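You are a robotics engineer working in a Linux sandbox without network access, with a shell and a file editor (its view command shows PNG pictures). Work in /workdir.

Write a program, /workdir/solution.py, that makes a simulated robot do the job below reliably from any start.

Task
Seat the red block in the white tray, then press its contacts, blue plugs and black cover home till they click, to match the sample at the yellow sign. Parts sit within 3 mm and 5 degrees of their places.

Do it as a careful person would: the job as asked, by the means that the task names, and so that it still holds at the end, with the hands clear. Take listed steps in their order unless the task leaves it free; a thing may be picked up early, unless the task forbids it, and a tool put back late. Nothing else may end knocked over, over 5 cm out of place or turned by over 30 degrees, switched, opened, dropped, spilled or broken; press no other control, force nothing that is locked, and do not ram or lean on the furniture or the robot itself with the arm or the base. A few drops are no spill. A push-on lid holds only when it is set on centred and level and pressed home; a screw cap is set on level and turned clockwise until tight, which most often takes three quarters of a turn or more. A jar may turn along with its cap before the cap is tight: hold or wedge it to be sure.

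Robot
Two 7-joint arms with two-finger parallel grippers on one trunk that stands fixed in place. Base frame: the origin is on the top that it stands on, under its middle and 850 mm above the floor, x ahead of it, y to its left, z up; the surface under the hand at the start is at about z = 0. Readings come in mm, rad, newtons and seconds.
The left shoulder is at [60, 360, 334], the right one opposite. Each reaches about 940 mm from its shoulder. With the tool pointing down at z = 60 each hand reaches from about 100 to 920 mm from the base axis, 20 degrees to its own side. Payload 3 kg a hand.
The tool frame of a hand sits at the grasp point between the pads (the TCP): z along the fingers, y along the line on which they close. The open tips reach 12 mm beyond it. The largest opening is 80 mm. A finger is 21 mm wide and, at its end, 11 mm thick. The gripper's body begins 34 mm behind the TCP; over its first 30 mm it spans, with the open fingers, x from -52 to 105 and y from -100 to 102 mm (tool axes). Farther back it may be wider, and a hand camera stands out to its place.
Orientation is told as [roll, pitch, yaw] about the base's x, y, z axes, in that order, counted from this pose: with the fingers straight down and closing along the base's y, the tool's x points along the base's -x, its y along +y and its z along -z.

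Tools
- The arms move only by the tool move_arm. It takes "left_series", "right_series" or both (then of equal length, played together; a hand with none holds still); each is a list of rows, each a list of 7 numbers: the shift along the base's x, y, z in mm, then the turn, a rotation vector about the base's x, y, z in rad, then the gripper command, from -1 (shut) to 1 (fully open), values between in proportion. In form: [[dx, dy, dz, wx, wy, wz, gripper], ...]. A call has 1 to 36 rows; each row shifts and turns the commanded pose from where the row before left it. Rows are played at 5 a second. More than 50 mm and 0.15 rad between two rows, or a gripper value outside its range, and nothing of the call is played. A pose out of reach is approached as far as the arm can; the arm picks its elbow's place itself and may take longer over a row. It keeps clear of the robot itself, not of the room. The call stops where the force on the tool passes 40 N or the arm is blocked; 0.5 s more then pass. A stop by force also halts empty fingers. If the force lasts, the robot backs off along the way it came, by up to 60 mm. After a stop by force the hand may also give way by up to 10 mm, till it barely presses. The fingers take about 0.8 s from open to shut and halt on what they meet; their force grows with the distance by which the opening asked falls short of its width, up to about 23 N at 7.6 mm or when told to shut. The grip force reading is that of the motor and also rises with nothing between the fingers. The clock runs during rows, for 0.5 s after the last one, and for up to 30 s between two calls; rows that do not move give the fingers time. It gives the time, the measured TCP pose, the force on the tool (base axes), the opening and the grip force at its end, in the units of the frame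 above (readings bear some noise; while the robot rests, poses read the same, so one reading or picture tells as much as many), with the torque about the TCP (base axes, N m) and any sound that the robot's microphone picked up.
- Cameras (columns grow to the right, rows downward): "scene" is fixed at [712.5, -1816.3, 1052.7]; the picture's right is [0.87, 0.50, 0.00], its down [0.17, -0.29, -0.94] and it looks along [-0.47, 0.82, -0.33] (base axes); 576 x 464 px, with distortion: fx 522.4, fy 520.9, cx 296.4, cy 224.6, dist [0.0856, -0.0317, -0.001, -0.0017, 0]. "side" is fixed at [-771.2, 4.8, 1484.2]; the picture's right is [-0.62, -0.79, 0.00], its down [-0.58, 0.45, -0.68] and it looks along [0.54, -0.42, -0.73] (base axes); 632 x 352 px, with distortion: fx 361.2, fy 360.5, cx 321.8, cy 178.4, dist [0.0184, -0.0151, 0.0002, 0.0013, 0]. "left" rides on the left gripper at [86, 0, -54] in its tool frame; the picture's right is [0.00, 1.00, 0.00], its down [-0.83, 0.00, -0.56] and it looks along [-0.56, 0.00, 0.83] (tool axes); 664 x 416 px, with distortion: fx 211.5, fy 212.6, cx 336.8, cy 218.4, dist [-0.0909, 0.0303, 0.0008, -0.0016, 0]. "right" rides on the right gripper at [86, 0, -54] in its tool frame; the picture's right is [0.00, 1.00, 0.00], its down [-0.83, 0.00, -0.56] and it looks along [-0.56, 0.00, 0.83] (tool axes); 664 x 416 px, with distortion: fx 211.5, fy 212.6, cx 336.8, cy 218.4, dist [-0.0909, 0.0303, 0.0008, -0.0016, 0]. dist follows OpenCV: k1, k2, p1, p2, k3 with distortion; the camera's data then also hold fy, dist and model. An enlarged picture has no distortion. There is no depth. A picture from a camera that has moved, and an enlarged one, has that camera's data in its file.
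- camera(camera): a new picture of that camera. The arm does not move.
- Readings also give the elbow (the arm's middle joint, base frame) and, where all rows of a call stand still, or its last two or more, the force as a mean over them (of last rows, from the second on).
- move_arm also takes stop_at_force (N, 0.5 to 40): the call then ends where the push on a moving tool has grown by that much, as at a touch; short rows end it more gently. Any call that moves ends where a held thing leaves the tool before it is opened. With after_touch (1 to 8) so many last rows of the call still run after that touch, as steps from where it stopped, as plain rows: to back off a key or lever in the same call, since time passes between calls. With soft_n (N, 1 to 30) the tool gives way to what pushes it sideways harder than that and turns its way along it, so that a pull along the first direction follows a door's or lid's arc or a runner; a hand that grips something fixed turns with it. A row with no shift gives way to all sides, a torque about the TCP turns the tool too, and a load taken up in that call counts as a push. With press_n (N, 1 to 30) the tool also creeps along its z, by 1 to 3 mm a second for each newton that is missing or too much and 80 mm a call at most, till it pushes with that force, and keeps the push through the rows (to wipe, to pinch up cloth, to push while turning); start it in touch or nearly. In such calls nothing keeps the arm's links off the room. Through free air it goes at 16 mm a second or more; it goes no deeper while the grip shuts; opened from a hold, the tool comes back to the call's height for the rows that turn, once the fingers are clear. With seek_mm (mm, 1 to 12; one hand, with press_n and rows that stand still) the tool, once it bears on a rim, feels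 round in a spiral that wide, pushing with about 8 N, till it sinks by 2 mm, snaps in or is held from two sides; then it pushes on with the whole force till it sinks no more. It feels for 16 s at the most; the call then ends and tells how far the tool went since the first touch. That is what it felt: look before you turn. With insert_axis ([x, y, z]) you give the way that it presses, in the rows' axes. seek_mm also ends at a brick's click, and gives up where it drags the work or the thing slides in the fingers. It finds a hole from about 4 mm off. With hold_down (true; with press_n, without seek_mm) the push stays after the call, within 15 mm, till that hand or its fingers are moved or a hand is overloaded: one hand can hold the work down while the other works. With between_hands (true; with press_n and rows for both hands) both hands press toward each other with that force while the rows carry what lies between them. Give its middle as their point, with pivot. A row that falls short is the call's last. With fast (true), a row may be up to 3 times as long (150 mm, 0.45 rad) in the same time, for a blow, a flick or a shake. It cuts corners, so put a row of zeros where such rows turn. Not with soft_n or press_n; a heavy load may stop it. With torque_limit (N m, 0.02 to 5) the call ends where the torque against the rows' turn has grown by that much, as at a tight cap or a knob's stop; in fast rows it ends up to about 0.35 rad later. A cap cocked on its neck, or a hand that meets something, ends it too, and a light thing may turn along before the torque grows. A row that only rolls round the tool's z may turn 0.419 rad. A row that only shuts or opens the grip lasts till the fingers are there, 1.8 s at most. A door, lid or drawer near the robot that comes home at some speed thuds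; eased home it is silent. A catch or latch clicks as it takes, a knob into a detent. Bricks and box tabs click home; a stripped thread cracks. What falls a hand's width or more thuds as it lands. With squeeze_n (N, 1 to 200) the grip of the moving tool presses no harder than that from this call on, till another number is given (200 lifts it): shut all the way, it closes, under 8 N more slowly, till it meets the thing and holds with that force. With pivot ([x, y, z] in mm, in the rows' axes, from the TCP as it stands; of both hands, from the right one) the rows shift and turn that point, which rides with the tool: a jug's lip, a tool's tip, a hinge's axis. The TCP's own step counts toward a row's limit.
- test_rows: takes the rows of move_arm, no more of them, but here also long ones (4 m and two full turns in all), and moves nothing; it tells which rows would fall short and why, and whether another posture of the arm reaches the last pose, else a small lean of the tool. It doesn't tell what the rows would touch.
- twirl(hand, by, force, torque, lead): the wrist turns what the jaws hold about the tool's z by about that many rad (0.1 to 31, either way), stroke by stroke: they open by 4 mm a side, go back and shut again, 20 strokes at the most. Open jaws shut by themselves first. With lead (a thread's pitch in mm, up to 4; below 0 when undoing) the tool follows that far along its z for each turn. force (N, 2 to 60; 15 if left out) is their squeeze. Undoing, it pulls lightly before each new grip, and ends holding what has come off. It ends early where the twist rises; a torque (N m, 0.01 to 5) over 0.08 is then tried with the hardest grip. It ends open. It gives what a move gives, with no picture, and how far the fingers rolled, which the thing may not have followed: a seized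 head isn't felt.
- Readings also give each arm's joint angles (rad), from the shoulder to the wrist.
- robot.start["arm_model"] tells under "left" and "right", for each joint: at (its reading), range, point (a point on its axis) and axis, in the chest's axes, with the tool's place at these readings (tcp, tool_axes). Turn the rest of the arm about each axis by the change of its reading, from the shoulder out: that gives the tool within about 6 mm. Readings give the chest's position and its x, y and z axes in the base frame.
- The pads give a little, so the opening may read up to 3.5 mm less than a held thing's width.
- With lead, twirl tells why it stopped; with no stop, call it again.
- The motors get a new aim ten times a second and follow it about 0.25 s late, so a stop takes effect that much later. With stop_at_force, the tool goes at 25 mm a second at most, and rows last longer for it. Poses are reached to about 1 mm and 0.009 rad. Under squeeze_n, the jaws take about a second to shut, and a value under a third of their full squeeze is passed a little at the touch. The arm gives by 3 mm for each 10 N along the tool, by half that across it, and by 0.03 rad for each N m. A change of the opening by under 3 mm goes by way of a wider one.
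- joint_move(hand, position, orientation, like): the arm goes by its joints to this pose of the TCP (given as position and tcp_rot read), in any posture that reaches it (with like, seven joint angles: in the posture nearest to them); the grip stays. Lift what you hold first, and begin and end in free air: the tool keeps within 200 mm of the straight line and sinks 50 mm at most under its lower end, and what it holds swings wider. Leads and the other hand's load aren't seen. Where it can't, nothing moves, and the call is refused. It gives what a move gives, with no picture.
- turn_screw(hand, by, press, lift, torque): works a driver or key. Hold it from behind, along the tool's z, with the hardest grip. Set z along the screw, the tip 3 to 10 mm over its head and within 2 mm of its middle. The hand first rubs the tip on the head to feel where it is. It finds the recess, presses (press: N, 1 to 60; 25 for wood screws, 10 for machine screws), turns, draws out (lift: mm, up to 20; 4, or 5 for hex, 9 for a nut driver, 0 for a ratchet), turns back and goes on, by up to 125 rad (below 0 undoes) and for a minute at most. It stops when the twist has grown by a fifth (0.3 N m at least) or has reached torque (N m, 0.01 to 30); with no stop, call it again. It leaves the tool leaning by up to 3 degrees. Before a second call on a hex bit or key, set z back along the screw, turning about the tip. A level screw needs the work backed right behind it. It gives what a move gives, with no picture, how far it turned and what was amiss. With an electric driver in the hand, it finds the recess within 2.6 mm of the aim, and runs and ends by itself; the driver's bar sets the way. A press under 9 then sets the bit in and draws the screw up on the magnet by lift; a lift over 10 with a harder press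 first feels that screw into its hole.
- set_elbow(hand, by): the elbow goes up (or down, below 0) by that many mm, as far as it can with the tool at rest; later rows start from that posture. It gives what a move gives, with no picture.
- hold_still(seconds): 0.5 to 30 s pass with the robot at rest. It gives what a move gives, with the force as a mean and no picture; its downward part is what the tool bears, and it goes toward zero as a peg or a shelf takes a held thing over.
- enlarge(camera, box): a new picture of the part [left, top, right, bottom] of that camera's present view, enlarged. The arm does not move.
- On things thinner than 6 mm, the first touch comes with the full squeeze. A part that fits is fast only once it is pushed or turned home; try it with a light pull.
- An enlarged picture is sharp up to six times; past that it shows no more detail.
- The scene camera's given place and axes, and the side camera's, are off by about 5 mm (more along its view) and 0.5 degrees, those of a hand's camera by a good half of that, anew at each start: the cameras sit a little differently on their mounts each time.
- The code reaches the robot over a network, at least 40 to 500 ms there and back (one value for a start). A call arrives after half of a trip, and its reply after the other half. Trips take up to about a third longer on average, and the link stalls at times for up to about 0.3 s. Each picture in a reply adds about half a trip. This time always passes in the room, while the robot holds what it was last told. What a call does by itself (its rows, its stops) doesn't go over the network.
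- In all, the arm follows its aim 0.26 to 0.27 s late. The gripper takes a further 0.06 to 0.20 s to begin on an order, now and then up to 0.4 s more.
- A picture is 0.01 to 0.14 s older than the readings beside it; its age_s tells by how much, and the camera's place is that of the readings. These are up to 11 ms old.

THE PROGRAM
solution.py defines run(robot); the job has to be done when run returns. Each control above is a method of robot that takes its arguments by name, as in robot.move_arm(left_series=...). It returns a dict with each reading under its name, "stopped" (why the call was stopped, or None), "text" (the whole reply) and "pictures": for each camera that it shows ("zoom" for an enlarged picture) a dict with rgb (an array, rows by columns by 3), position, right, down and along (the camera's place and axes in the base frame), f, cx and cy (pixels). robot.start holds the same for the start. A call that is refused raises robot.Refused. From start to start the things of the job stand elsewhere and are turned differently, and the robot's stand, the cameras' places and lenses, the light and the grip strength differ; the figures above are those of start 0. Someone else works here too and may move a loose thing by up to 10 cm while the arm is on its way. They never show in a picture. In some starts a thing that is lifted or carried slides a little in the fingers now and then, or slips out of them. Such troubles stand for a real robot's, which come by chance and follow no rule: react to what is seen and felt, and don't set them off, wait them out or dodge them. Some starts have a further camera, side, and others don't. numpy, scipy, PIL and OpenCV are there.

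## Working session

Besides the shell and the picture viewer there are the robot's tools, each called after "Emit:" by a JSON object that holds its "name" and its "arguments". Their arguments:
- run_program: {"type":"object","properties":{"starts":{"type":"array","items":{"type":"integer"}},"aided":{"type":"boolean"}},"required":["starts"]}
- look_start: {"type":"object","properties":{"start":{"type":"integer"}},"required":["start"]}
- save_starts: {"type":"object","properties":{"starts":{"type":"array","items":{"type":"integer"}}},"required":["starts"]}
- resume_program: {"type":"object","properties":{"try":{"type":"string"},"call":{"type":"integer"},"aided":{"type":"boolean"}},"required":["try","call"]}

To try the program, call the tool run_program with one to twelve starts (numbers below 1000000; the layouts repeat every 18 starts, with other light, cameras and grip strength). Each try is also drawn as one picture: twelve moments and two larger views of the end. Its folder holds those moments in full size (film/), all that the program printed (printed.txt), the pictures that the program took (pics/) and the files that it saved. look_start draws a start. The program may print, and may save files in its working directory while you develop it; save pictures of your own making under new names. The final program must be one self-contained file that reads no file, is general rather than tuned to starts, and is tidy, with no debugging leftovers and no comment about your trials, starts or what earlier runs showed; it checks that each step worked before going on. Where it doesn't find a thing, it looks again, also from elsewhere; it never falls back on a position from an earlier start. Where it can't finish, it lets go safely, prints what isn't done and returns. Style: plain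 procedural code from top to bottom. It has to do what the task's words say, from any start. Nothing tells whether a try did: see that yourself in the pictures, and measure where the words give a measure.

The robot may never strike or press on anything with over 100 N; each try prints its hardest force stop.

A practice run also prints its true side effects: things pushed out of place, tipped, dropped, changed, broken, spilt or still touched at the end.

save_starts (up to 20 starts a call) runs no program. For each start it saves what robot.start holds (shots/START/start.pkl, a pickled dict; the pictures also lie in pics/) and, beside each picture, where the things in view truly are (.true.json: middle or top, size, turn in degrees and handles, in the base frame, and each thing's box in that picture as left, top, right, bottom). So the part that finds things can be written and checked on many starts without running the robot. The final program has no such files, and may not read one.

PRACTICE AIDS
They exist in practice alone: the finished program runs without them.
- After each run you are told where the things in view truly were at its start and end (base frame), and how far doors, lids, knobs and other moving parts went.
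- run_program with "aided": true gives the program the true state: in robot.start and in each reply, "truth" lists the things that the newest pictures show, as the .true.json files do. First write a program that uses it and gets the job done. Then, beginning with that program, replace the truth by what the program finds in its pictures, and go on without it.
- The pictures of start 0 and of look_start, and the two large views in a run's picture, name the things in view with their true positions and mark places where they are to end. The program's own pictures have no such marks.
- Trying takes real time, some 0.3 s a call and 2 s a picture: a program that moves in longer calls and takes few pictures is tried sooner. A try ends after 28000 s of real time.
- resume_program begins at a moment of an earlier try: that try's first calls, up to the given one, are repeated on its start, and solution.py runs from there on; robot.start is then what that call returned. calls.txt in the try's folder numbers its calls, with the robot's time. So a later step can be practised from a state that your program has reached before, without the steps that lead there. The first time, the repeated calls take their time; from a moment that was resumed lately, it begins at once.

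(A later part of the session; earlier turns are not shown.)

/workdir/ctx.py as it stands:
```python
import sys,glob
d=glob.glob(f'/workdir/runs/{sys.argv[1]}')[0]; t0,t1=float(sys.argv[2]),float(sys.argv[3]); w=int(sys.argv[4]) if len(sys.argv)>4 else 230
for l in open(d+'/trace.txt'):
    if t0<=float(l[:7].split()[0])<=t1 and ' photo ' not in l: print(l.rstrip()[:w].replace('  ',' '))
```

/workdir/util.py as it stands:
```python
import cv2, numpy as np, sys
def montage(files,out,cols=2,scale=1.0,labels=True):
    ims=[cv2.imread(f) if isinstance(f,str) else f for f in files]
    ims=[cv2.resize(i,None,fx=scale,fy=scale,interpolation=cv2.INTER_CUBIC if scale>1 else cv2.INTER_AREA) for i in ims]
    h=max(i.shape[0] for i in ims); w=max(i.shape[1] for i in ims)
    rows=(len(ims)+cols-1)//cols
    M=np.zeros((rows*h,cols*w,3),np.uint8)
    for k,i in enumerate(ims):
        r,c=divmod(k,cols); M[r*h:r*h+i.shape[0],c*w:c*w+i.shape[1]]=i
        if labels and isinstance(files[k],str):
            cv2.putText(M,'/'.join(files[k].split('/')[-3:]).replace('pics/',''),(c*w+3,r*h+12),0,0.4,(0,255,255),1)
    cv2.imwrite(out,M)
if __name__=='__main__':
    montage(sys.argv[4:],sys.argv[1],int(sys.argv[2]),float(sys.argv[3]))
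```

Emit:
{"name": "run_program", "arguments": {"starts": [0,2,3,4,5,6,7,8,9,10,11,15], "aided": true}}

```text
start 0: the program ran to its end; ended at 400 s after 266 calls; force stops 0; side effects: pressed on press display with the arm or base; picture: runs/016_start0/film.png
truly, at the start (base frame, mm): white tray middle [415.0, 71.0, 12.0], turned -27.0 degrees; red block middle [563.0, -60.0, 12.0], turned -141.0 degrees; silver contact middle [505.0, -178.0, 21.0], turned 174.0 degrees; gold contact middle [323.0, -94.0, 21.0], turned 111.0 degrees; silver contact middle [414.0, -81.0, 25.0], turned 135.0 degrees; silver contact middle [478.0, -161.0, 21.0], turned 143.0 degrees; silver contact middle [401.0, -129.0, 21.0], turned 100.0 degrees; black cover middle [306.0, 226.0, 10.0], turned -55.0 degrees; hopper lid middle [539.0, -470.0, 140.0], turned to -0.0 degrees (shut 0.0, open 112.0); backlight button middle [653.0, -455.0, 34.0], slid to -0.0 (shut 0.0, open 4.0); straight pin middle [451.0, -572.0, 110.0], turned 21.0 degrees; straight pin middle [439.0, -568.0, 110.0], turned 63.0 degrees; straight pin middle [430.0, -572.0, 110.0], turned 72.0 degrees; straight pin middle [423.0, -571.0, 110.0], turned 73.0 degrees; straight pin middle [434.0, -581.0, 110.0], turned -177.0 degrees; straight pin middle [434.0, -584.0, 110.0], turned -180.0 degrees
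truly, at the end (base frame, mm): white tray middle [415.0, 71.0, 12.0], turned -27.0 degrees; red block middle [415.0, 71.0, 27.0], turned -27.0 degrees; silver contact middle [421.0, 54.0, 44.0], turned -170.0 degrees; gold contact middle [399.0, 66.0, 44.0], turned 133.0 degrees; silver contact middle [410.0, 88.0, 44.0], turned 63.0 degrees; blue plug middle [443.0, 43.0, 42.0], turned -95.0 degrees; blue plug middle [387.0, 99.0, 42.0], turned 67.0 degrees; silver contact middle [376.0, 77.0, 44.0], turned 165.0 degrees; silver contact middle [432.0, 77.0, 44.0], turned 89.0 degrees; gold contact middle [454.0, 65.0, 44.0], turned -1.0 degrees; black cover middle [415.0, 71.0, 40.0], turned -27.0 degrees; hopper lid middle [539.0, -470.0, 140.0], turned to -0.0 degrees (shut 0.0, open 112.0); backlight button middle [653.0, -455.0, 34.0], slid to -0.0 (shut 0.0, open 4.0)
truly, parts that move: hopper lid turns from 0 (shut) to 112 (open) degrees: -0 at the start, -0 to -0 on the way, -0 at the end; backlight button slides from 0 (shut) to 4 (open) mm: -0 at the start, -0 to -0 on the way, -0 at the end
400 Done.
real 818 cpu 101 pics 61 clicks 9

start 2: the program ran to its end; ended at 535 s after 294 calls; force stops 0; side effects: none; picture: runs/016_start2/film.png
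truly, at the start (base frame, mm): white tray middle [450.0, 45.0, 12.0], turned -54.0 degrees; red block middle [592.0, -177.0, 12.0], turned -95.0 degrees; silver contact middle [528.0, -90.0, 21.0], turned -160.0 degrees; gold contact middle [356.0, -89.0, 21.0], turned 135.0 degrees; silver contact middle [364.0, 23.0, 21.0], turned 28.0 degrees; blue plug middle [211.0, -24.0, 19.0], turned -158.0 degrees; blue plug middle [183.0, 77.0, 19.0], turned -86.0 degrees; silver contact middle [447.0, -168.0, 21.0], turned -50.0 degrees; silver contact middle [407.0, -145.0, 21.0], turned -12.0 degrees; gold contact middle [277.0, -85.0, 21.0], turned 133.0 degrees; black cover middle [336.0, 127.0, 10.0], turned -133.0 degrees; hopper lid middle [539.0, -470.0, 140.0], turned to -0.0 degrees (shut 0.0, open 112.0); backlight button middle [653.0, -455.0, 34.0], slid to -0.0 (shut 0.0, open 4.0); contact rack middle [357.0, -25.0, 10.0], turned 135.0 degrees
truly, at the end (base frame, mm): white tray middle [450.0, 45.0, 12.0], turned -54.0 degrees; red block middle [450.0, 45.0, 27.0], turned -54.0 degrees; silver contact middle [453.0, 63.0, 44.0], turned 134.0 degrees; gold contact middle [482.0, 22.0, 44.0], turned -129.0 degrees; silver contact middle [468.0, 42.0, 44.0], turned 65.0 degrees; blue plug middle [462.0, 7.0, 42.0], turned -168.0 degrees; blue plug middle [438.0, 83.0, 43.0], turned -94.0 degrees; silver contact middle [448.0, 28.0, 44.0], turned -29.0 degrees; silver contact middle [418.0, 68.0, 44.0], turned 8.0 degrees; gold contact middle [433.0, 48.0, 44.0], turned -118.0 degrees; black cover middle [336.0, 127.0, 10.0], turned -133.0 degrees; hopper lid middle [539.0, -470.0, 140.0], turned to -0.0 degrees (shut 0.0, open 112.0)
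truly, parts that move: hopper lid turns from 0 (shut) to 112 (open) degrees: -0 at the start, -0 to -0 on the way, -0 at the end; backlight button slides from 0 (shut) to 4 (open) mm: -0 at the start, -0 to -0 on the way, -0 at the end
458 cover: there is no room to take it
471 cover: there is no room to take it
483 cover: there is no room to take it
496 cover: there is no room to take it
508 cover: there is no room to take it
522 cover: there is no room to take it
535 Not done: cover
real 1010 cpu 143 pics 69 clicks 8

start 3: the program ran to its end; ended at 515 s after 276 calls; force stops 0; side effects: none; picture: runs/016_start3/film.png
truly, at the start (base frame, mm): white tray middle [448.0, 63.0, 12.0], turned 141.0 degrees; red block middle [569.0, -93.0, 12.0], turned 81.0 degrees; silver contact middle [371.0, -142.0, 21.0], turned 174.0 degrees; gold contact middle [504.0, -35.0, 21.0], turned -54.0 degrees; silver contact middle [454.0, -44.0, 21.0], turned -135.0 degrees; blue plug middle [290.0, 56.0, 19.0], turned -87.0 degrees; blue plug middle [333.0, 198.0, 19.0], turned 163.0 degrees; silver contact middle [407.0, -162.0, 21.0], turned 88.0 degrees; silver contact middle [222.0, -30.0, 21.0], turned -116.0 degrees; gold contact middle [373.0, -80.0, 24.0], turned -155.0 degrees; black cover middle [348.0, 129.0, 10.0], turned -135.0 degrees; hopper lid middle [539.0, -470.0, 140.0], turned to -0.0 degrees (shut 0.0, open 112.0); backlight button middle [653.0, -455.0, 34.0], slid to -0.0 (shut 0.0, open 4.0); contact rack middle [397.0, -72.0, 10.0], turned 138.0 degrees
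truly, at the end (base frame, mm): white tray middle [448.0, 63.0, 12.0], turned 141.0 degrees; red block middle [448.0, 63.0, 27.0], turned 141.0 degrees; silver contact middle [446.0, 81.0, 44.0], turned -179.0 degrees; gold contact middle [465.0, 65.0, 44.0], turned -43.0 degrees; silver contact middle [430.0, 61.0, 44.0], turned -84.0 degrees; blue plug middle [426.0, 96.0, 42.0], turned -140.0 degrees; blue plug middle [469.0, 30.0, 42.0], turned 123.0 degrees; silver contact middle [485.0, 50.0, 44.0], turned 81.0 degrees; silver contact middle [450.0, 46.0, 44.0], turned 115.0 degrees; gold contact middle [411.0, 77.0, 44.0], turned -146.0 degrees; black cover middle [348.0, 129.0, 10.0], turned -135.0 degrees; hopper lid middle [539.0, -470.0, 140.0], turned to -0.0 degrees (shut 0.0, open 112.0)
truly, parts that move: hopper lid turns from 0 (shut) to 112 (open) degrees: -0 at the start, -0 to -0 on the way, -0 at the end; backlight button slides from 0 (shut) to 4 (open) mm: -0 at the start, -0 to -0 on the way, -0 at the end
388 cover: the fingers did not get down to it
431 cover: the fingers did not get down to it
456 cover: there is no room to take it
469 cover: there is no room to take it
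484 cover: there is no room to take it
499 cover: there is no room to take it
515 Not done: cover
real 1018 cpu 160 pics 70 clicks 8

start 4: the program ran to its end; ended at 1366 s after 811 calls; force stops 0; side effects: none; picture: runs/016_start4/film.png
truly, at the start (base frame, mm): white tray middle [350.0, -232.0, 12.0], turned 167.0 degrees; red block middle [346.0, -447.0, 12.0], turned 77.0 degrees; silver contact middle [250.0, -343.0, 21.0], turned -62.0 degrees; gold contact middle [149.0, -70.0, 21.0], turned 9.0 degrees; silver contact middle [394.0, -351.0, 21.0], turned -26.0 degrees; blue plug middle [194.0, -92.0, 19.0], turned 66.0 degrees; blue plug middle [170.0, -12.0, 19.0], turned -164.0 degrees; silver contact middle [176.0, -261.0, 21.0], turned 126.0 degrees; silver contact middle [183.0, -163.0, 6.0], turned -94.0 degrees; gold contact middle [267.0, -115.0, 21.0], turned 86.0 degrees; black cover middle [362.0, -63.0, 10.0], turned 27.0 degrees; backlight button middle [140.0, -683.0, 34.0], slid to -0.0 (shut 0.0, open 4.0)
truly, at the end (base frame, mm): white tray middle [350.0, -232.0, 12.0], turned 167.0 degrees; red block middle [351.0, -233.0, 27.0], turned 167.0 degrees; silver contact middle [360.0, -248.0, 44.0], turned -30.0 degrees; gold contact middle [151.0, -68.0, 21.0], turned 3.0 degrees; silver contact middle [341.0, -218.0, 44.0], turned 22.0 degrees; blue plug middle [194.0, -92.0, 19.0], turned 66.0 degrees; blue plug middle [170.0, -12.0, 19.0], turned -164.0 degrees; silver contact middle [390.0, -229.0, 44.0], turned 142.0 degrees; silver contact middle [335.0, -243.0, 44.0], turned -93.0 degrees; gold contact middle [366.0, -223.0, 44.0], turned 73.0 degrees; black cover middle [362.0, -63.0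, 10.0], turned 27.0 degrees; hand press lever middle [444.0, 865.0, 278.0], turned to -0.0 degrees (shut 0.0, open 72.0); hopper lid middle [49.0, -613.0, 140.0], turned to -0.0 degrees (shut 0.0, open 112.0); backlight button middle [140.0, -683.0, 34.0], slid to -0.0 (shut 0.0, open 4.0)
truly, parts that move: backlight button slides from 0 (shut) to 4 (open) mm: -0 at the start, -0 to -0 on the way, -0 at the end; hand press lever turns from 0 (shut) to 72 (open) degrees: -0 at the start, -0 to -0 on the way, -0 at the end; hopper lid turns from 0 (shut) to 112 (open) degrees: -0 at the start, -0 to -0 on the way, -0 at the end
204 gold pin 2: its hole is out of reach with this grip
246 silver pin 3: there is no room to take it
252 silver pin 3: there is no room to take it
316 silver pin 7: there is no room to take it
322 silver pin 7: there is no room to take it
547 gold pin 8: its hole is out of reach with this grip
575 gold pin 8: its hole is out of reach with this grip
607 gold pin 8: its hole is out of reach with this grip
740 gold pin 8: its hole is out of reach with this grip
1052 gold pin 8: no more of them were found
1354 gold pin 8: no more of them were found
1366 Not done: gold pin 8, blue pin 4, blue pin 5, cover
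real 2601 cpu 658 pics 205 clicks 5

start 5: the program ran to its end; ended at 499 s after 301 calls; force stops 0; side effects: none; picture: runs/016_start5/film.png
truly, at the start (base frame, mm): white tray middle [465.0, 61.0, 12.0], turned 132.0 degrees; red block middle [574.0, -87.0, 12.0], turned 4.0 degrees; silver contact middle [358.0, -185.0, 21.0], turned 128.0 degrees; gold contact middle [392.0, 32.0, 21.0], turned -87.0 degrees; silver contact middle [438.0, -13.0, 21.0], turned -102.0 degrees; blue plug middle [254.0, -81.0, 19.0], turned -124.0 degrees; blue plug middle [177.0, -5.0, 19.0], turned 88.0 degrees; silver contact middle [300.0, -79.0, 21.0], turned 57.0 degrees; silver contact middle [377.0, -134.0, 21.0], turned -173.0 degrees; gold contact middle [357.0, 56.0, 21.0], turned -123.0 degrees; black cover middle [343.0, 138.0, 10.0], turned -124.0 degrees; hopper lid middle [539.0, -470.0, 140.0], turned to -0.0 degrees (shut 0.0, open 112.0); contact rack middle [357.0, -25.0, 10.0], turned 135.0 degrees; backlight button middle [653.0, -455.0, 34.0], slid to -0.0 (shut 0.0, open 4.0); straight pin middle [451.0, -572.0, 110.0], turned 21.0 degrees; straight pin middle [423.0, -571.0, 110.0], turned 73.0 degrees
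truly, at the end (base frame, mm): white tray middle [463.0, 59.0, 12.0], turned 131.0 degrees; red block middle [463.0, 59.0, 27.0], turned 131.0 degrees; silver contact middle [497.0, 39.0, 44.0], turned 135.0 degrees; gold contact middle [429.0, 79.0, 44.0], turned -16.0 degrees; silver contact middle [464.0, 77.0, 44.0], turned -31.0 degrees; blue plug middle [448.0, 95.0, 42.0], turned -142.0 degrees; blue plug middle [478.0, 22.0, 42.0], turned 129.0 degrees; silver contact middle [445.0, 60.0, 44.0], turned 83.0 degrees; silver contact middle [462.0, 41.0, 44.0], turned 120.0 degrees; gold contact middle [481.0, 58.0, 44.0], turned -113.0 degrees; black cover middle [463.0, 59.0, 40.0], turned -49.0 degrees; hopper lid middle [539.0, -470.0, 140.0], turned to -0.0 degrees (shut 0.0, open 112.0)
truly, parts that move: hopper lid turns from 0 (shut) to 112 (open) degrees: -0 at the start, -0 to -0 on the way, -0 at the end; backlight button slides from 0 (shut) to 4 (open) mm: -0 at the start, -0 to -0 on the way, -0 at the end
120 block: it does not sit flat in the tray
499 Done.
real 1024 cpu 145 pics 73 clicks 9

start 6: the program ran to its end; ended at 617 s after 333 calls; force stops 0; side effects: none; picture: runs/016_start6/film.png
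truly, at the start (base frame, mm): white tray middle [434.0, 26.0, 12.0], turned 134.0 degrees; red block middle [558.0, -118.0, 12.0], turned -121.0 degrees; silver contact middle [432.0, -179.0, 21.0], turned -151.0 degrees; silver contact middle [244.0, -97.0, 21.0], turned 31.0 degrees; silver contact middle [356.0, -174.0, 21.0], turned 145.0 degrees; silver contact middle [516.0, -56.0, 21.0], turned -82.0 degrees; gold contact middle [334.0, -85.0, 21.0], turned 11.0 degrees; black cover middle [338.0, 121.0, 10.0], turned -125.0 degrees; hopper lid middle [539.0, -470.0, 140.0], turned to -0.0 degrees (shut 0.0, open 112.0); backlight button middle [653.0, -455.0, 34.0], slid to -0.0 (shut 0.0, open 4.0); straight pin middle [451.0, -572.0, 110.0], turned 21.0 degrees; bent pin middle [419.0, -556.0, 110.0], turned 45.0 degrees; straight pin middle [439.0, -568.0, 110.0], turned 63.0 degrees; straight pin middle [430.0, -572.0, 110.0], turned 72.0 degrees; straight pin middle [423.0, -571.0, 110.0], turned 73.0 degrees; straight pin middle [415.0, -567.0, 110.0], turned 100.0 degrees
truly, at the end (base frame, mm): white tray middle [434.0, 26.0, 12.0], turned 134.0 degrees; red block middle [434.0, 27.0, 27.0], turned 134.0 degrees; silver contact middle [469.0, 8.0, 44.0], turned -138.0 degrees; gold contact middle [452.0, 26.0, 44.0], turned -51.0 degrees; silver contact middle [434.0, 9.0, 44.0], turned -45.0 degrees; blue plug middle [417.0, 62.0, 42.0], turned 60.0 degrees; blue plug middle [451.0, -9.0, 42.0], turned 14.0 degrees; silver contact middle [417.0, 27.0, 44.0], turned 159.0 degrees; silver contact middle [434.0, 44.0, 44.0], turned -72.0 degrees; gold contact middle [399.0, 45.0, 44.0], turned 94.0 degrees; black cover middle [341.0, 120.0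, 10.0], turned -130.0 degrees; hopper lid middle [539.0, -470.0, 140.0], turned to -0.0 degrees (shut 0.0, open 112.0)
truly, parts that move: hopper lid turns from 0 (shut) to 112 (open) degrees: -0 at the start, -0 to -0 on the way, -0 at the end; backlight button slides from 0 (shut) to 4 (open) mm: -0 at the start, -0 to -0 on the way, -0 at the end
369 cover: the tray is no longer where it was
406 cover: the tray is no longer where it was
443 cover: the tray is no longer where it was
485 cover: the tray is no longer where it was
529 cover: the tray is no longer where it was
572 cover: the tray is no longer where it was
617 Not done: cover
real 1390 cpu 263 pics 85 clicks 8

start 7: the program ran to its end; ended at 504 s after 281 calls; force stops 0; side effects: none; picture: runs/016_start7/film.png
truly, at the start (base frame, mm): white tray middle [524.0, -23.0, 12.0], turned 122.0 degrees; red block middle [635.0, -147.0, 12.0], turned 13.0 degrees; silver contact middle [459.0, -191.0, 21.0], turned -90.0 degrees; gold contact middle [441.0, -60.0, 21.0], turned -73.0 degrees; silver contact middle [483.0, -95.0, 21.0], turned 18.0 degrees; blue plug middle [232.0, 10.0, 19.0], turned 96.0 degrees; blue plug middle [378.0, 50.0, 19.0], turned -143.0 degrees; silver contact middle [406.0, -139.0, 21.0], turned 75.0 degrees; silver contact middle [284.0, -91.0, 21.0], turned -110.0 degrees; gold contact middle [328.0, -57.0, 21.0], turned 160.0 degrees; black cover middle [355.0, 130.0, 10.0], turned 75.0 degrees; hopper lid middle [574.0, -505.0, 140.0], turned to -0.0 degrees (shut 0.0, open 112.0); contact rack middle [392.0, -60.0, 10.0], turned 135.0 degrees; backlight button middle [688.0, -490.0, 34.0], slid to -0.0 (shut 0.0, open 4.0)
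truly, at the end (base frame, mm): white tray middle [525.0, -23.0, 12.0], turned 122.0 degrees; red block middle [524.0, -23.0, 27.0], turned 122.0 degrees; silver contact middle [520.0, -40.0, 44.0], turned -162.0 degrees; gold contact middle [541.0, -27.0, 44.0], turned 5.0 degrees; silver contact middle [555.0, -48.0, 44.0], turned 20.0 degrees; blue plug middle [514.0, 15.0, 42.0], turned 97.0 degrees; blue plug middle [534.0, -61.0, 42.0], turned 176.0 degrees; silver contact middle [507.0, -19.0, 44.0], turned 77.0 degrees; silver contact middle [528.0, -6.0, 44.0], turned -98.0 degrees; gold contact middle [493.0, 2.0, 44.0], turned -154.0 degrees; black cover middle [524.0, -23.0, 40.0], turned 123.0 degrees; hopper lid middle [574.0, -505.0, 140.0], turned to -0.0 degrees (shut 0.0, open 112.0)
truly, parts that move: hopper lid turns from 0 (shut) to 112 (open) degrees: -0 at the start, -0 to -0 on the way, -0 at the end; backlight button slides from 0 (shut) to 4 (open) mm: -0 at the start, -0 to -0 on the way, -0 at the end
406 cover: the tray is no longer where it was
444 cover: the tray is no longer where it was
504 Done.
real 1065 cpu 143 pics 67 clicks 9

start 8: the program ran to its end; ended at 378 s after 256 calls; force stops 0; side effects: none; picture: runs/016_start8/film.png
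truly, at the start (base frame, mm): white tray middle [499.0, 71.0, 12.0], turned 135.0 degrees; red block middle [594.0, -57.0, 12.0], turned -81.0 degrees; silver contact middle [539.0, -159.0, 21.0], turned 14.0 degrees; gold contact middle [330.0, -106.0, 21.0], turned 122.0 degrees; silver contact middle [463.0, -120.0, 21.0], turned -15.0 degrees; blue plug middle [386.0, 120.0, 19.0], turned -151.0 degrees; blue plug middle [324.0, -16.0, 19.0], turned -74.0 degrees; silver contact middle [449.0, 22.0, 21.0], turned 10.0 degrees; silver contact middle [548.0, -118.0, 21.0], turned -48.0 degrees; gold contact middle [355.0, 100.0, 21.0], turned -110.0 degrees; black cover middle [350.0, 222.0, 10.0], turned 123.0 degrees; hopper lid middle [574.0, -434.0, 140.0], turned to -0.0 degrees (shut 0.0, open 112.0); backlight button middle [688.0, -420.0, 34.0], slid to -0.0 (shut 0.0, open 4.0); contact rack middle [392.0, 11.0, 10.0], turned 135.0 degrees
truly, at the end (base frame, mm): white tray middle [499.0, 71.0, 12.0], turned 135.0 degrees; red block middle [499.0, 71.0, 27.0], turned 135.0 degrees; silver contact middle [499.0, 89.0, 44.0], turned 58.0 degrees; gold contact middle [516.0, 71.0, 44.0], turned -149.0 degrees; silver contact middle [499.0, 54.0, 44.0], turned -91.0 degrees; blue plug middle [481.0, 107.0, 42.0], turned 176.0 degrees; blue plug middle [516.0, 36.0, 42.0], turned -119.0 degrees; silver contact middle [481.0, 71.0, 44.0], turned -36.0 degrees; silver contact middle [534.0, 53.0, 44.0], turned -31.0 degrees; gold contact middle [463.0, 89.0, 44.0], turned -4.0 degrees; black cover middle [499.0, 71.0, 40.0], turned 135.0 degrees; hopper lid middle [574.0, -434.0, 140.0], turned to -0.0 degrees (shut 0.0, open 112.0)
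truly, parts that move: hopper lid turns from 0 (shut) to 112 (open) degrees: -0 at the start, -0 to -0 on the way, -0 at the end; backlight button slides from 0 (shut) to 4 (open) mm: -0 at the start, -0 to -0 on the way, -0 at the end
378 Done.
real 822 cpu 95 pics 59 clicks 9

start 9: the program ran to its end; ended at 508 s after 275 calls; force stops 0; side effects: none; picture: runs/016_start9/film.png
truly, at the start (base frame, mm): white tray middle [469.0, 75.0, 12.0], turned 146.0 degrees; red block middle [571.0, -37.0, 12.0], turned -136.0 degrees; silver contact middle [408.0, -139.0, 21.0], turned -84.0 degrees; gold contact middle [382.0, -67.0, 21.0], turned 33.0 degrees; silver contact middle [452.0, -119.0, 21.0], turned 159.0 degrees; blue plug middle [257.0, 38.0, 19.0], turned 78.0 degrees; silver contact middle [406.0, -93.0, 21.0], turned 111.0 degrees; silver contact middle [330.0, -94.0, 21.0], turned 50.0 degrees; black cover middle [383.0, 217.0, 10.0], turned -46.0 degrees; hopper lid middle [574.0, -434.0, 140.0], turned to -0.0 degrees (shut 0.0, open 112.0); backlight button middle [688.0, -420.0, 34.0], slid to -0.0 (shut 0.0, open 4.0); straight pin middle [486.0, -536.0, 110.0], turned 21.0 degrees; straight pin middle [474.0, -532.0, 110.0], turned 63.0 degrees; bent pin middle [455.0, -521.0, 110.0], turned 45.0 degrees; straight pin middle [466.0, -536.0, 110.0], turned 72.0 degrees; straight pin middle [458.0, -536.0, 110.0], turned 73.0 degrees
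truly, at the end (base frame, mm): white tray middle [468.0, 75.0, 12.0], turned 146.0 degrees; red block middle [468.0, 75.0, 27.0], turned 146.0 degrees; silver contact middle [451.0, 72.0, 44.0], turned -99.0 degrees; gold contact middle [485.0, 79.0, 44.0], turned 172.0 degrees; silver contact middle [506.0, 65.0, 44.0], turned -175.0 degrees; blue plug middle [444.0, 107.0, 42.0], turned 27.0 degrees; blue plug middle [492.0, 44.0, 42.0], turned -65.0 degrees; silver contact middle [465.0, 93.0, 44.0], turned 120.0 degrees; silver contact middle [471.0, 58.0, 44.0], turned -14.0 degrees; gold contact middle [430.0, 86.0, 44.0], turned -96.0 degrees; black cover middle [468.0, 75.0, 40.0], turned -34.0 degrees; hopper lid middle [574.0, -434.0, 140.0], turned to -0.0 degrees (shut 0.0, open 112.0)
truly, parts that move: hopper lid turns from 0 (shut) to 112 (open) degrees: -0 at the start, -0 to -0 on the way, -0 at the end; backlight button slides from 0 (shut) to 4 (open) mm: -0 at the start, -0 to -0 on the way, -0 at the end
123 block: it did not go into the pocket
370 blue pin 4: the fingers did not get down to it
508 Done.
real 942 cpu 106 pics 65 clicks 9

start 10: the program ran to its end; ended at 366 s after 251 calls; force stops 0; side effects: none; picture: runs/016_start10/film.png
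truly, at the start (base frame, mm): white tray middle [486.0, 23.0, 12.0], turned -143.0 degrees; red block middle [578.0, -119.0, 12.0], turned 100.0 degrees; silver contact middle [425.0, -163.0, 21.0], turned 67.0 degrees; gold contact middle [346.0, -13.0, 25.0], turned 135.0 degrees; silver contact middle [414.0, -81.0, 25.0], turned 135.0 degrees; blue plug middle [213.0, 66.0, 19.0], turned -165.0 degrees; blue plug middle [407.0, 55.0, 19.0], turned 84.0 degrees; silver contact middle [328.0, -112.0, 21.0], turned 160.0 degrees; silver contact middle [308.0, -50.0, 21.0], turned 41.0 degrees; gold contact middle [435.0, 79.0, 21.0], turned -137.0 degrees; black cover middle [363.0, 144.0, 10.0], turned -126.0 degrees; hopper lid middle [539.0, -470.0, 140.0], turned to -0.0 degrees (shut 0.0, open 112.0); contact rack middle [357.0, -25.0, 10.0], turned 135.0 degrees; backlight button middle [653.0, -455.0, 34.0], slid to -0.0 (shut 0.0, open 4.0); straight pin middle [434.0, -581.0, 110.0], turned -177.0 degrees; straight pin middle [434.0, -584.0, 110.0], turned -180.0 degrees
truly, at the end (base frame, mm): white tray middle [486.0, 23.0, 12.0], turned -143.0 degrees; red block middle [486.0, 23.0, 27.0], turned -143.0 degrees; silver contact middle [468.0, 25.0, 44.0], turned 78.0 degrees; gold contact middle [463.0, -10.0, 44.0], turned 82.0 degrees; silver contact middle [508.0, 55.0, 44.0], turned 141.0 degrees; blue plug middle [523.0, 35.0, 42.0], turned -129.0 degrees; blue plug middle [448.0, 10.0, 42.0], turned 92.0 degrees; silver contact middle [503.0, 20.0, 44.0], turned -162.0 degrees; silver contact middle [483.0, 5.0, 44.0], turned -14.0 degrees; gold contact middle [488.0, 40.0, 44.0], turned 124.0 degrees; black cover middle [486.0, 23.0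, 40.0], turned -143.0 degrees; hopper lid middle [539.0, -470.0, 140.0], turned to -0.0 degrees (shut 0.0, open 112.0)
truly, parts that move: hopper lid turns from 0 (shut) to 112 (open) degrees: -0 at the start, -0 to -0 on the way, -0 at the end; backlight button slides from 0 (shut) to 4 (open) mm: -0 at the start, -0 to -0 on the way, -0 at the end
366 Done.
real 814 cpu 93 pics 57 clicks 9

start 11: the program ran to its end; ended at 751 s after 349 calls; force stops 0; side effects: none; picture: runs/016_start11/film.png
truly, at the start (base frame, mm): white tray middle [432.0, 63.0, 12.0], turned -64.0 degrees; red block middle [575.0, -137.0, 12.0], turned -102.0 degrees; silver contact middle [507.0, -75.0, 21.0], turned -33.0 degrees; blue plug middle [339.0, 40.0, 19.0], turned -127.0 degrees; blue plug middle [299.0, 198.0, 19.0], turned 34.0 degrees; silver contact middle [391.0, -59.0, 25.0], turned 135.0 degrees; silver contact middle [532.0, -5.0, 21.0], turned -55.0 degrees; black cover middle [345.0, 148.0, 10.0], turned -136.0 degrees; hopper lid middle [539.0, -470.0, 140.0], turned to -0.0 degrees (shut 0.0, open 112.0); contact rack middle [357.0, -25.0, 10.0], turned 135.0 degrees
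truly, at the end (base frame, mm): white tray middle [432.0, 63.0, 12.0], turned -64.0 degrees; red block middle [432.0, 63.0, 27.0], turned -64.0 degrees; silver contact middle [438.0, 80.0, 44.0], turned -98.0 degrees; gold contact middle [415.0, 69.0, 44.0], turned -109.0 degrees; silver contact middle [426.0, 46.0, 44.0], turned -37.0 degrees; blue plug middle [426.0, 102.0, 42.0], turned -98.0 degrees; blue plug middle [437.0, 24.0, 42.0], turned 0.0 degrees; silver contact middle [404.0, 91.0, 44.0], turned 146.0 degrees; silver contact middle [449.0, 58.0, 44.0], turned -24.0 degrees; gold contact middle [460.0, 35.0, 45.0], turned -84.0 degrees; black cover middle [345.0, 147.0, 10.0], turned -131.0 degrees; hopper lid middle [539.0, -470.0, 140.0], turned to -0.0 degrees (shut 0.0, open 112.0)
truly, parts that move: hopper lid turns from 0 (shut) to 112 (open) degrees: -0 at the start, -0 to -0 on the way, -0 at the end
474 cover: the tray is no longer where it was
515 cover: the tray is no longer where it was
560 cover: the tray is no longer where it was
607 cover: the tray is no longer where it was
655 cover: the tray is no longer where it was
704 cover: the tray is no longer where it was
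751 Not done: cover
real 1448 cpu 280 pics 91 clicks 8

start 15: the program ran to its end; ended at 413 s after 275 calls; force stops 0; side effects: none; picture: runs/016_start15/film.png
truly, at the start (base frame, mm): white tray middle [456.0, 52.0, 12.0], turned 140.0 degrees; red block middle [578.0, -87.0, 12.0], turned -147.0 degrees; silver contact middle [461.0, -178.0, 21.0], turned -90.0 degrees; gold contact middle [289.0, -31.0, 6.0], turned 125.0 degrees; silver contact middle [545.0, -36.0, 21.0], turned 41.0 degrees; blue plug middle [319.0, -58.0, 19.0], turned -55.0 degrees; blue plug middle [225.0, 68.0, 19.0], turned 147.0 degrees; silver contact middle [391.0, -59.0, 25.0], turned 135.0 degrees; silver contact middle [322.0, 98.0, 21.0], turned -61.0 degrees; gold contact middle [483.0, -68.0, 21.0], turned -89.0 degrees; black cover middle [345.0, 172.0, 10.0], turned -59.0 degrees; contact rack middle [357.0, -25.0, 10.0], turned 135.0 degrees; hopper lid middle [539.0, -470.0, 140.0], turned to -0.0 degrees (shut 0.0, open 112.0); backlight button middle [653.0, -455.0, 34.0], slid to -0.0 (shut 0.0, open 4.0)
truly, at the end (base frame, mm): white tray middle [456.0, 52.0, 12.0], turned 140.0 degrees; red block middle [456.0, 52.0, 27.0], turned 140.0 degrees; silver contact middle [455.0, 70.0, 44.0], turned -56.0 degrees; gold contact middle [420.0, 67.0, 44.0], turned 84.0 degrees; silver contact middle [493.0, 37.0, 44.0], turned 61.0 degrees; blue plug middle [436.0, 86.0, 42.0], turned -80.0 degrees; blue plug middle [477.0, 18.0, 42.0], turned 151.0 degrees; silver contact middle [458.0, 34.0, 44.0], turned 49.0 degrees; silver contact middle [439.0, 51.0, 44.0], turned -86.0 degrees; gold contact middle [474.0, 53.0, 44.0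], turned 5.0 degrees; black cover middle [456.0, 52.0, 40.0], turned -40.0 degrees; hopper lid middle [539.0, -470.0, 140.0], turned to -0.0 degrees (shut 0.0, open 112.0)
truly, parts that move: hopper lid turns from 0 (shut) to 112 (open) degrees: -0 at the start, -0 to -0 on the way, -0 at the end; backlight button slides from 0 (shut) to 4 (open) mm: -0 at the start, -0 to -0 on the way, -0 at the end
413 Done.
real 864 cpu 94 pics 63 clicks 9
```

```bash
cd /workdir; python3 ctx.py 016_start6 330 410 220; echo; python3 ctx.py 016_start11 440 480 220
```

```text
 332.6  play r 13 <453.9 -8.9 97.0|134.8 0.1 -0.1> err [ 1.1 0.1 -0.4] F [ 0.2 -0.4 0.9] w 0.40 e-167 [ 301. -369. 556.]
 332.6 elbow -167.35 [ 301.3 -369.1 556.2]
 337.5  play r 12 22.0 <454.6 -8.4 73.0|134.6 0.2 -0.4> err [1.8 0.6 9.4] F [-0.1 -0.7 2.3] w 0.40 e-67 [ 254. -277. 584.] ['heard: snap', 'stopped in row 12 (right hand): the force on the tool changed by as mu']
 337.5 lower 0.64
 338.3  play r 1 <453.0 -9.2 106.8|134.6 0.0 0.1> err [-1.6 -0.8 -1.2] F [-0.3 -1.1 -0.4] w 0.40 e-61 [ 232. -288. 604.]
 338.3 == seat_cover real 731 cpu 90
 340.7  play r 4 <314.3 64.1 140.2|152.6 0.1 0.0> err [ 0.3 -0.6 -1.6] F [ 0.2 -0.1 -0.2] w 0.40 e-51 [ 173. -270. 628.]
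 342.2  play r 3 <368.8 171.6 140.8|152.6 -0.2 0.3> err [-0.2 0.3 -1. ] F [ 0.4 -0.3 -0.2] w 0.40 e-84 [ 240. -218. 567.]
 342.2 best_part [pic52,pic53] cover <338.3 120.6 -0.8|55.2 -0.0 -0.0> 0.82
 342.2 find_pins [pic52,pic53] s[271.8 143.  5.6 91.7]:0.22 s[295.7 112.6 19.7  1.5]:0.15 s[287.4 162.4 22.2  2.3]:0.14 s[291.6 69.5 21.9  3.5]:0.13 s[302.8 122.  20.4  2.4]:0.12 s[374.7 73.3 20.9  1.9]:0
 351.2  play r 15 <361.9 154.5 62.9|55.3 -0.1 0.1> err [-0.4 -0.6 0.9] F [-0.1 0.5 0. ] w 68.00 e-39 [ 215. -173. 555.]
 351.2 grasp cover <338.3 120.6 -0.8|55.2 -0.0 -0.0> [right,<362.3 155.1 16.2|55.2 -0.0 -0.0>] 68
 354.0  play r 6 4.0 <361.7 153.9 16.6|55.4 -0.1 0.1> err [-0.6 -1.  0.4] F [ 0.8 0.3 -0.4] w 68.00 e-44 [ 229. -159. 526.]
 355.7  play r 1 <361.8 153.8 16.6|55.4 0.0 0.1> err [-0.3 -0.7 0.3] F [-0.5 0.6 -0.3] w 49.80 e-44 [ 229. -159. 526.]
 355.7 closed <40.8 -0.0 17.2|-0.0 -0.2 -0.0> 49.80
 359.5  play r 14 <375.0 88.0 115.3|134.5 -0.3 -0.1> err [-0.1 0.5 -0.1] F [-0.3 -0.3 -0.8] w 49.80 e-67 [ 221. -247. 594.]
 359.5 == survey real 765 cpu 97
 362.8  play r 12 <275.8 146.9 311.9|49.2 18.2 -0.3> err [ 0.2 0.2 -0.1] F [ 0.7 -0.8 -0.5] w 49.80 e-35 [ 149. -241. 625.]
 365.6  play r 9 <547.5 -73.5 310.4|49.5 19.9 0.2> err [-1.4 -1.1 0.6] F [-0.9 0.  0.2] w 49.80 e-17 [ 211. -291. 612.]
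 367.6  play r 5 <370.9 -31.9 328.5|49.5 4.9 0.1> err [ 1.3 -0.2 -0.2] F [ 0.3 -0.2 -1.8] w 49.80 e32 [ 42. -332. 662.]
 369.3  play r 4 <452.8 104.9 298.4|49.9 33.1 0.1> err [0.3 1.9 0.6] F [-1.3 0.6 -1.3] w 49.80 e-41 [ 255. -192. 530.]
 369.3 find_part [pic56,pic57,pic58,pic59] block <434.6 25.7 15.0|134.3 -0.0 -0.0> 0.46
 369.3 find_part [pic56,pic57,pic58,pic59] rack <357.2 -26.1 -0.3|135.3 0.0 0.0> 0.69
 369.3 find_pins [pic56,pic57,pic58,pic59] s[396.4  3.5 28.8  2.4]:0.33 s[378.3 229.8 21.1  0.9]:0.27 s[358.6 258.1  4.6 95.3]:0.19 s[346.4 269.6 20.9  0.6]:0.25 s[231.1 219.5 29.1  1. ]:0.21 s[271.9 141.7  
 369.3 PRINT cover: the tray is no longer where it was
 369.3 == seat_cover real 816 cpu 119
 394.5  play r 13 <373.8 86.4 115.7|134.2 -0.1 -0.1> err [-0.8 -0.8 -0.3] F [ 0.2 0.4 -0.5] w 49.80 e-82 [ 232. -257. 593.]
 394.5 == survey real 851 cpu 119
 397.9  play r 12 <288.3 61.9 324.6|49.5 8.1 0.0> err [0.2 0.1 0. ] F [ 0.4 -0.2 -0.2] w 49.80 e32 [ 53. -305. 657.]
 400.3  play r 7 <536.1 11.5 299.9|49.6 30.0 0.1> err [ 1.2 0.8 -0.2] F [ 1.  0.2 -0.4] w 49.80 e-44 [ 276. -248. 548.]
 402.7  play r 4 <484.4 -88.1 320.7|49.3 10.3 -0.2> err [ 0.8 1.2 -1.1] F [ 0.7 -0.4 -0.9] w 49.80 e3 [ 121. -318. 652.]
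 406.0  play r 8 <340.4 162.1 302.9|49.9 27.7 0.2> err [ 0.5 -0.3 1. ] F [-0.3 0.9 -0.4] w 49.80 e-75 [ 231. -201. 561.]
 406.0 find_part [pic61,pic62,pic63,pic64] block <434.7 25.7 15.1|132.6 0.0 -0.0> 0.46
 406.0 find_part [pic61,pic62,pic63,pic64] rack <357.5 -25.6 -0.3|135.0 0.0 0.0> 0.76
 406.0 find_pins [pic61,pic62,pic63,pic64] s[180.9 143.9 29.1  1.2]:0.25 s[261.4 188.3 29.  1.1]:0.25 s[229.1 220.3 29.1  2.4]:0.24 s[359.6 257.9  4.8 92.7]:0.22 s[395.6 222.8  3.3 93.6]:0.22 s[240.8 209.  2
 406.0 PRINT cover: the tray is no longer where it was
 406.0 == seat_cover real 932 cpu 144

 440.6  play r 3 <285.4 155.4 141.5|80.3 -0.1 -0.1> err [-0.1 0.8 -1.2] F [ 0.1 -0.3 -1.1] w 12.70 e-45 [ 172. -216. 604.]
 440.6 best_part [pic58,pic59] cover <345.0 148.0 0.2|44.3 0.0 -0.0> 0.91
 440.6 find_pins [pic58,pic59] s[293. 117.7 20.3  1. ]:0.16 s[363.5 84.5 28.4  2.3]:0.16 s[387.7 220.9 -0.8 99.8]:0.14
 451.3  play r 9 <385.8 187.1 62.7|44.6 28.0 0.2> err [1. 0.2 0.7] F [ 0.3 -0.1 -0.4] w 68.50 e-47 [ 254. -127. 454.]
 451.3 grasp cover <345.0 148.0 0.2|44.3 0.0 -0.0> [right,<375.1 177.4 20.7|44.3 28.0 -0.0>] 68
 454.5  play r 6 4.0 <376.2 177.2 21.2|44.6 28.0 0.2> err [ 1. -0.3 0.5] F [-0.7 0.2 -0.8] w 68.50 e-46 [ 253. -123. 448.]
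 456.3  play r 1 <376.2 177.1 21.3|44.6 28.0 0.2> err [ 0.6 -0.3 0.4] F [ 0. -0.1 -0.5] w 49.30 e-46 [ 253. -123. 448.]
 456.3 closed <27.7 0.0 38.6|-0.0 -27.8 -0.0> 49.30
 460.9  play r 14 <392.7 141.9 119.5|115.7 27.9 -0.1> err [-1.3 -0.3 -0.4] F [-0.6 -1. -0.9] w 49.30 e-16 [ 212. -159. 543.]
 460.9 == survey real 843 cpu 102
 464.9  play r 11 <289.1 139.5 311.4|49.0 18.1 -0.2> err [ 0.8 -1.3 -0.7] F [ 0.6 -0.5 -1. ] w 49.30 e-23 [ 142. -237. 627.]
 468.7  play r 9 <558.0 -81.6 310.5|48.5 20.0 0.0> err [-1. -0.1 0.6] F [ 0.1 0.7 -1.1] w 49.30 e-3 [ 212. -278. 613.]
 471.5  play r 5 <379.4 -39.0 328.3|48.7 5.0 -0.1> err [-0.8 -0.3 -0.4] F [-0.9 -0.6 -1.4] w 49.30 e20 [ 51. -340. 661.]
 474.2  play r 4 <464.3 96.0 296.9|48.7 32.9 -0.0> err [-0.3 0.9 -1. ] F [1.3 1. 0.6] w 49.30 e-26 [ 249. -186. 535.]
 474.2 find_part [pic62,pic63,pic64,pic65] block <431.6 63.2 14.9|-63.9 0.0 0.0> 0.46
 474.2 find_part [pic62,pic63,pic64,pic65] rack <356.2 -24.6 -0.4|134.6 -0.0 0.0> 0.76
 474.2 find_pins [pic62,pic63,pic64,pic65] s[244.2 -51.7 20.9  1.1]:0.25 s[353.4 265.7 20.8  2.1]:0.23 s[261. 191.8 29.2  0.7]:0.21 s[451.3 155.  5.1 95.1]:0.21 s[246.4 209.7 20.9  2.7]:0.29 s[372.5 247.  
 474.2 PRINT cover: the tray is no longer where it was
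 474.2 == seat_cover real 923 cpu 126
```

```bash
cd /workdir && cat dev.py; cat runs/016_start0/printed.txt; ls runs/016_start0; grep -n "elbow" runs/016_start0/trace.txt | head -20
```

```text
import numpy as np,cv2,pickle,time,glob,sys
src=''.join(open(f).read() for f in sorted(glob.glob('/workdir/src/*.py')))
exec(compile(src,'src','exec'))
from util import montage
np.set_printoptions(precision=2,suppress=True,linewidth=200)
def pics_of(run):
    d=glob.glob(f'/workdir/runs/{run}*')[0]; return pickle.load(open(d+'/pics.pkl','rb'))
def ready(p):
    rgb=p['rgb'].astype(np.float32); return dict(p,rgb=rgb,edges=edge_field(rgb,max(1.1,0.6*p['sharp'])))
def draw(pic,edges,k=1,im=None,col=(0,255,0)):
    if im is None: im=cv2.resize(pic['rgb'].astype(np.uint8)[...,::-1],None,fx=k,fy=k,interpolation=cv2.INTER_CUBIC)
    P,T,w=edges; ok=(w>0)&in_view(dict(pic,load=[]),P)
    for u in project(pic,P[ok]): cv2.circle(im,tuple(((u+0.5)*k-0.5).round().astype(int)),1 if k>1 else 0,col,-1)
    return im
def show(ims,cols=2,scale=1.0):
    import os
    if os.path.exists('/tmp/m.png'): os.remove('/tmp/m.png')
    montage([np.ascontiguousarray(i['rgb'][...,::-1]).astype(np.uint8) if isinstance(i,dict) else i for i in ims],'/tmp/m.png',cols,scale)
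if __name__=='__main__':
    P=pics_of(sys.argv[1]); show([P[int(i)] for i in sys.argv[2:]])
400 Done.
real 818 cpu 101 pics 61 clicks 9
calls.txt
film
film.png
pics
pics.pkl
printed.txt
solution.py
trace.txt
192: 239.4  elbow -203.17 [ 307.4 -297.7  538.7]
240: 306.1  elbow -278.00 [ 357.1 -346.2  477.1]
247: 314.4  elbow -200.59 [ 319.9 -340.7  532.5]
```

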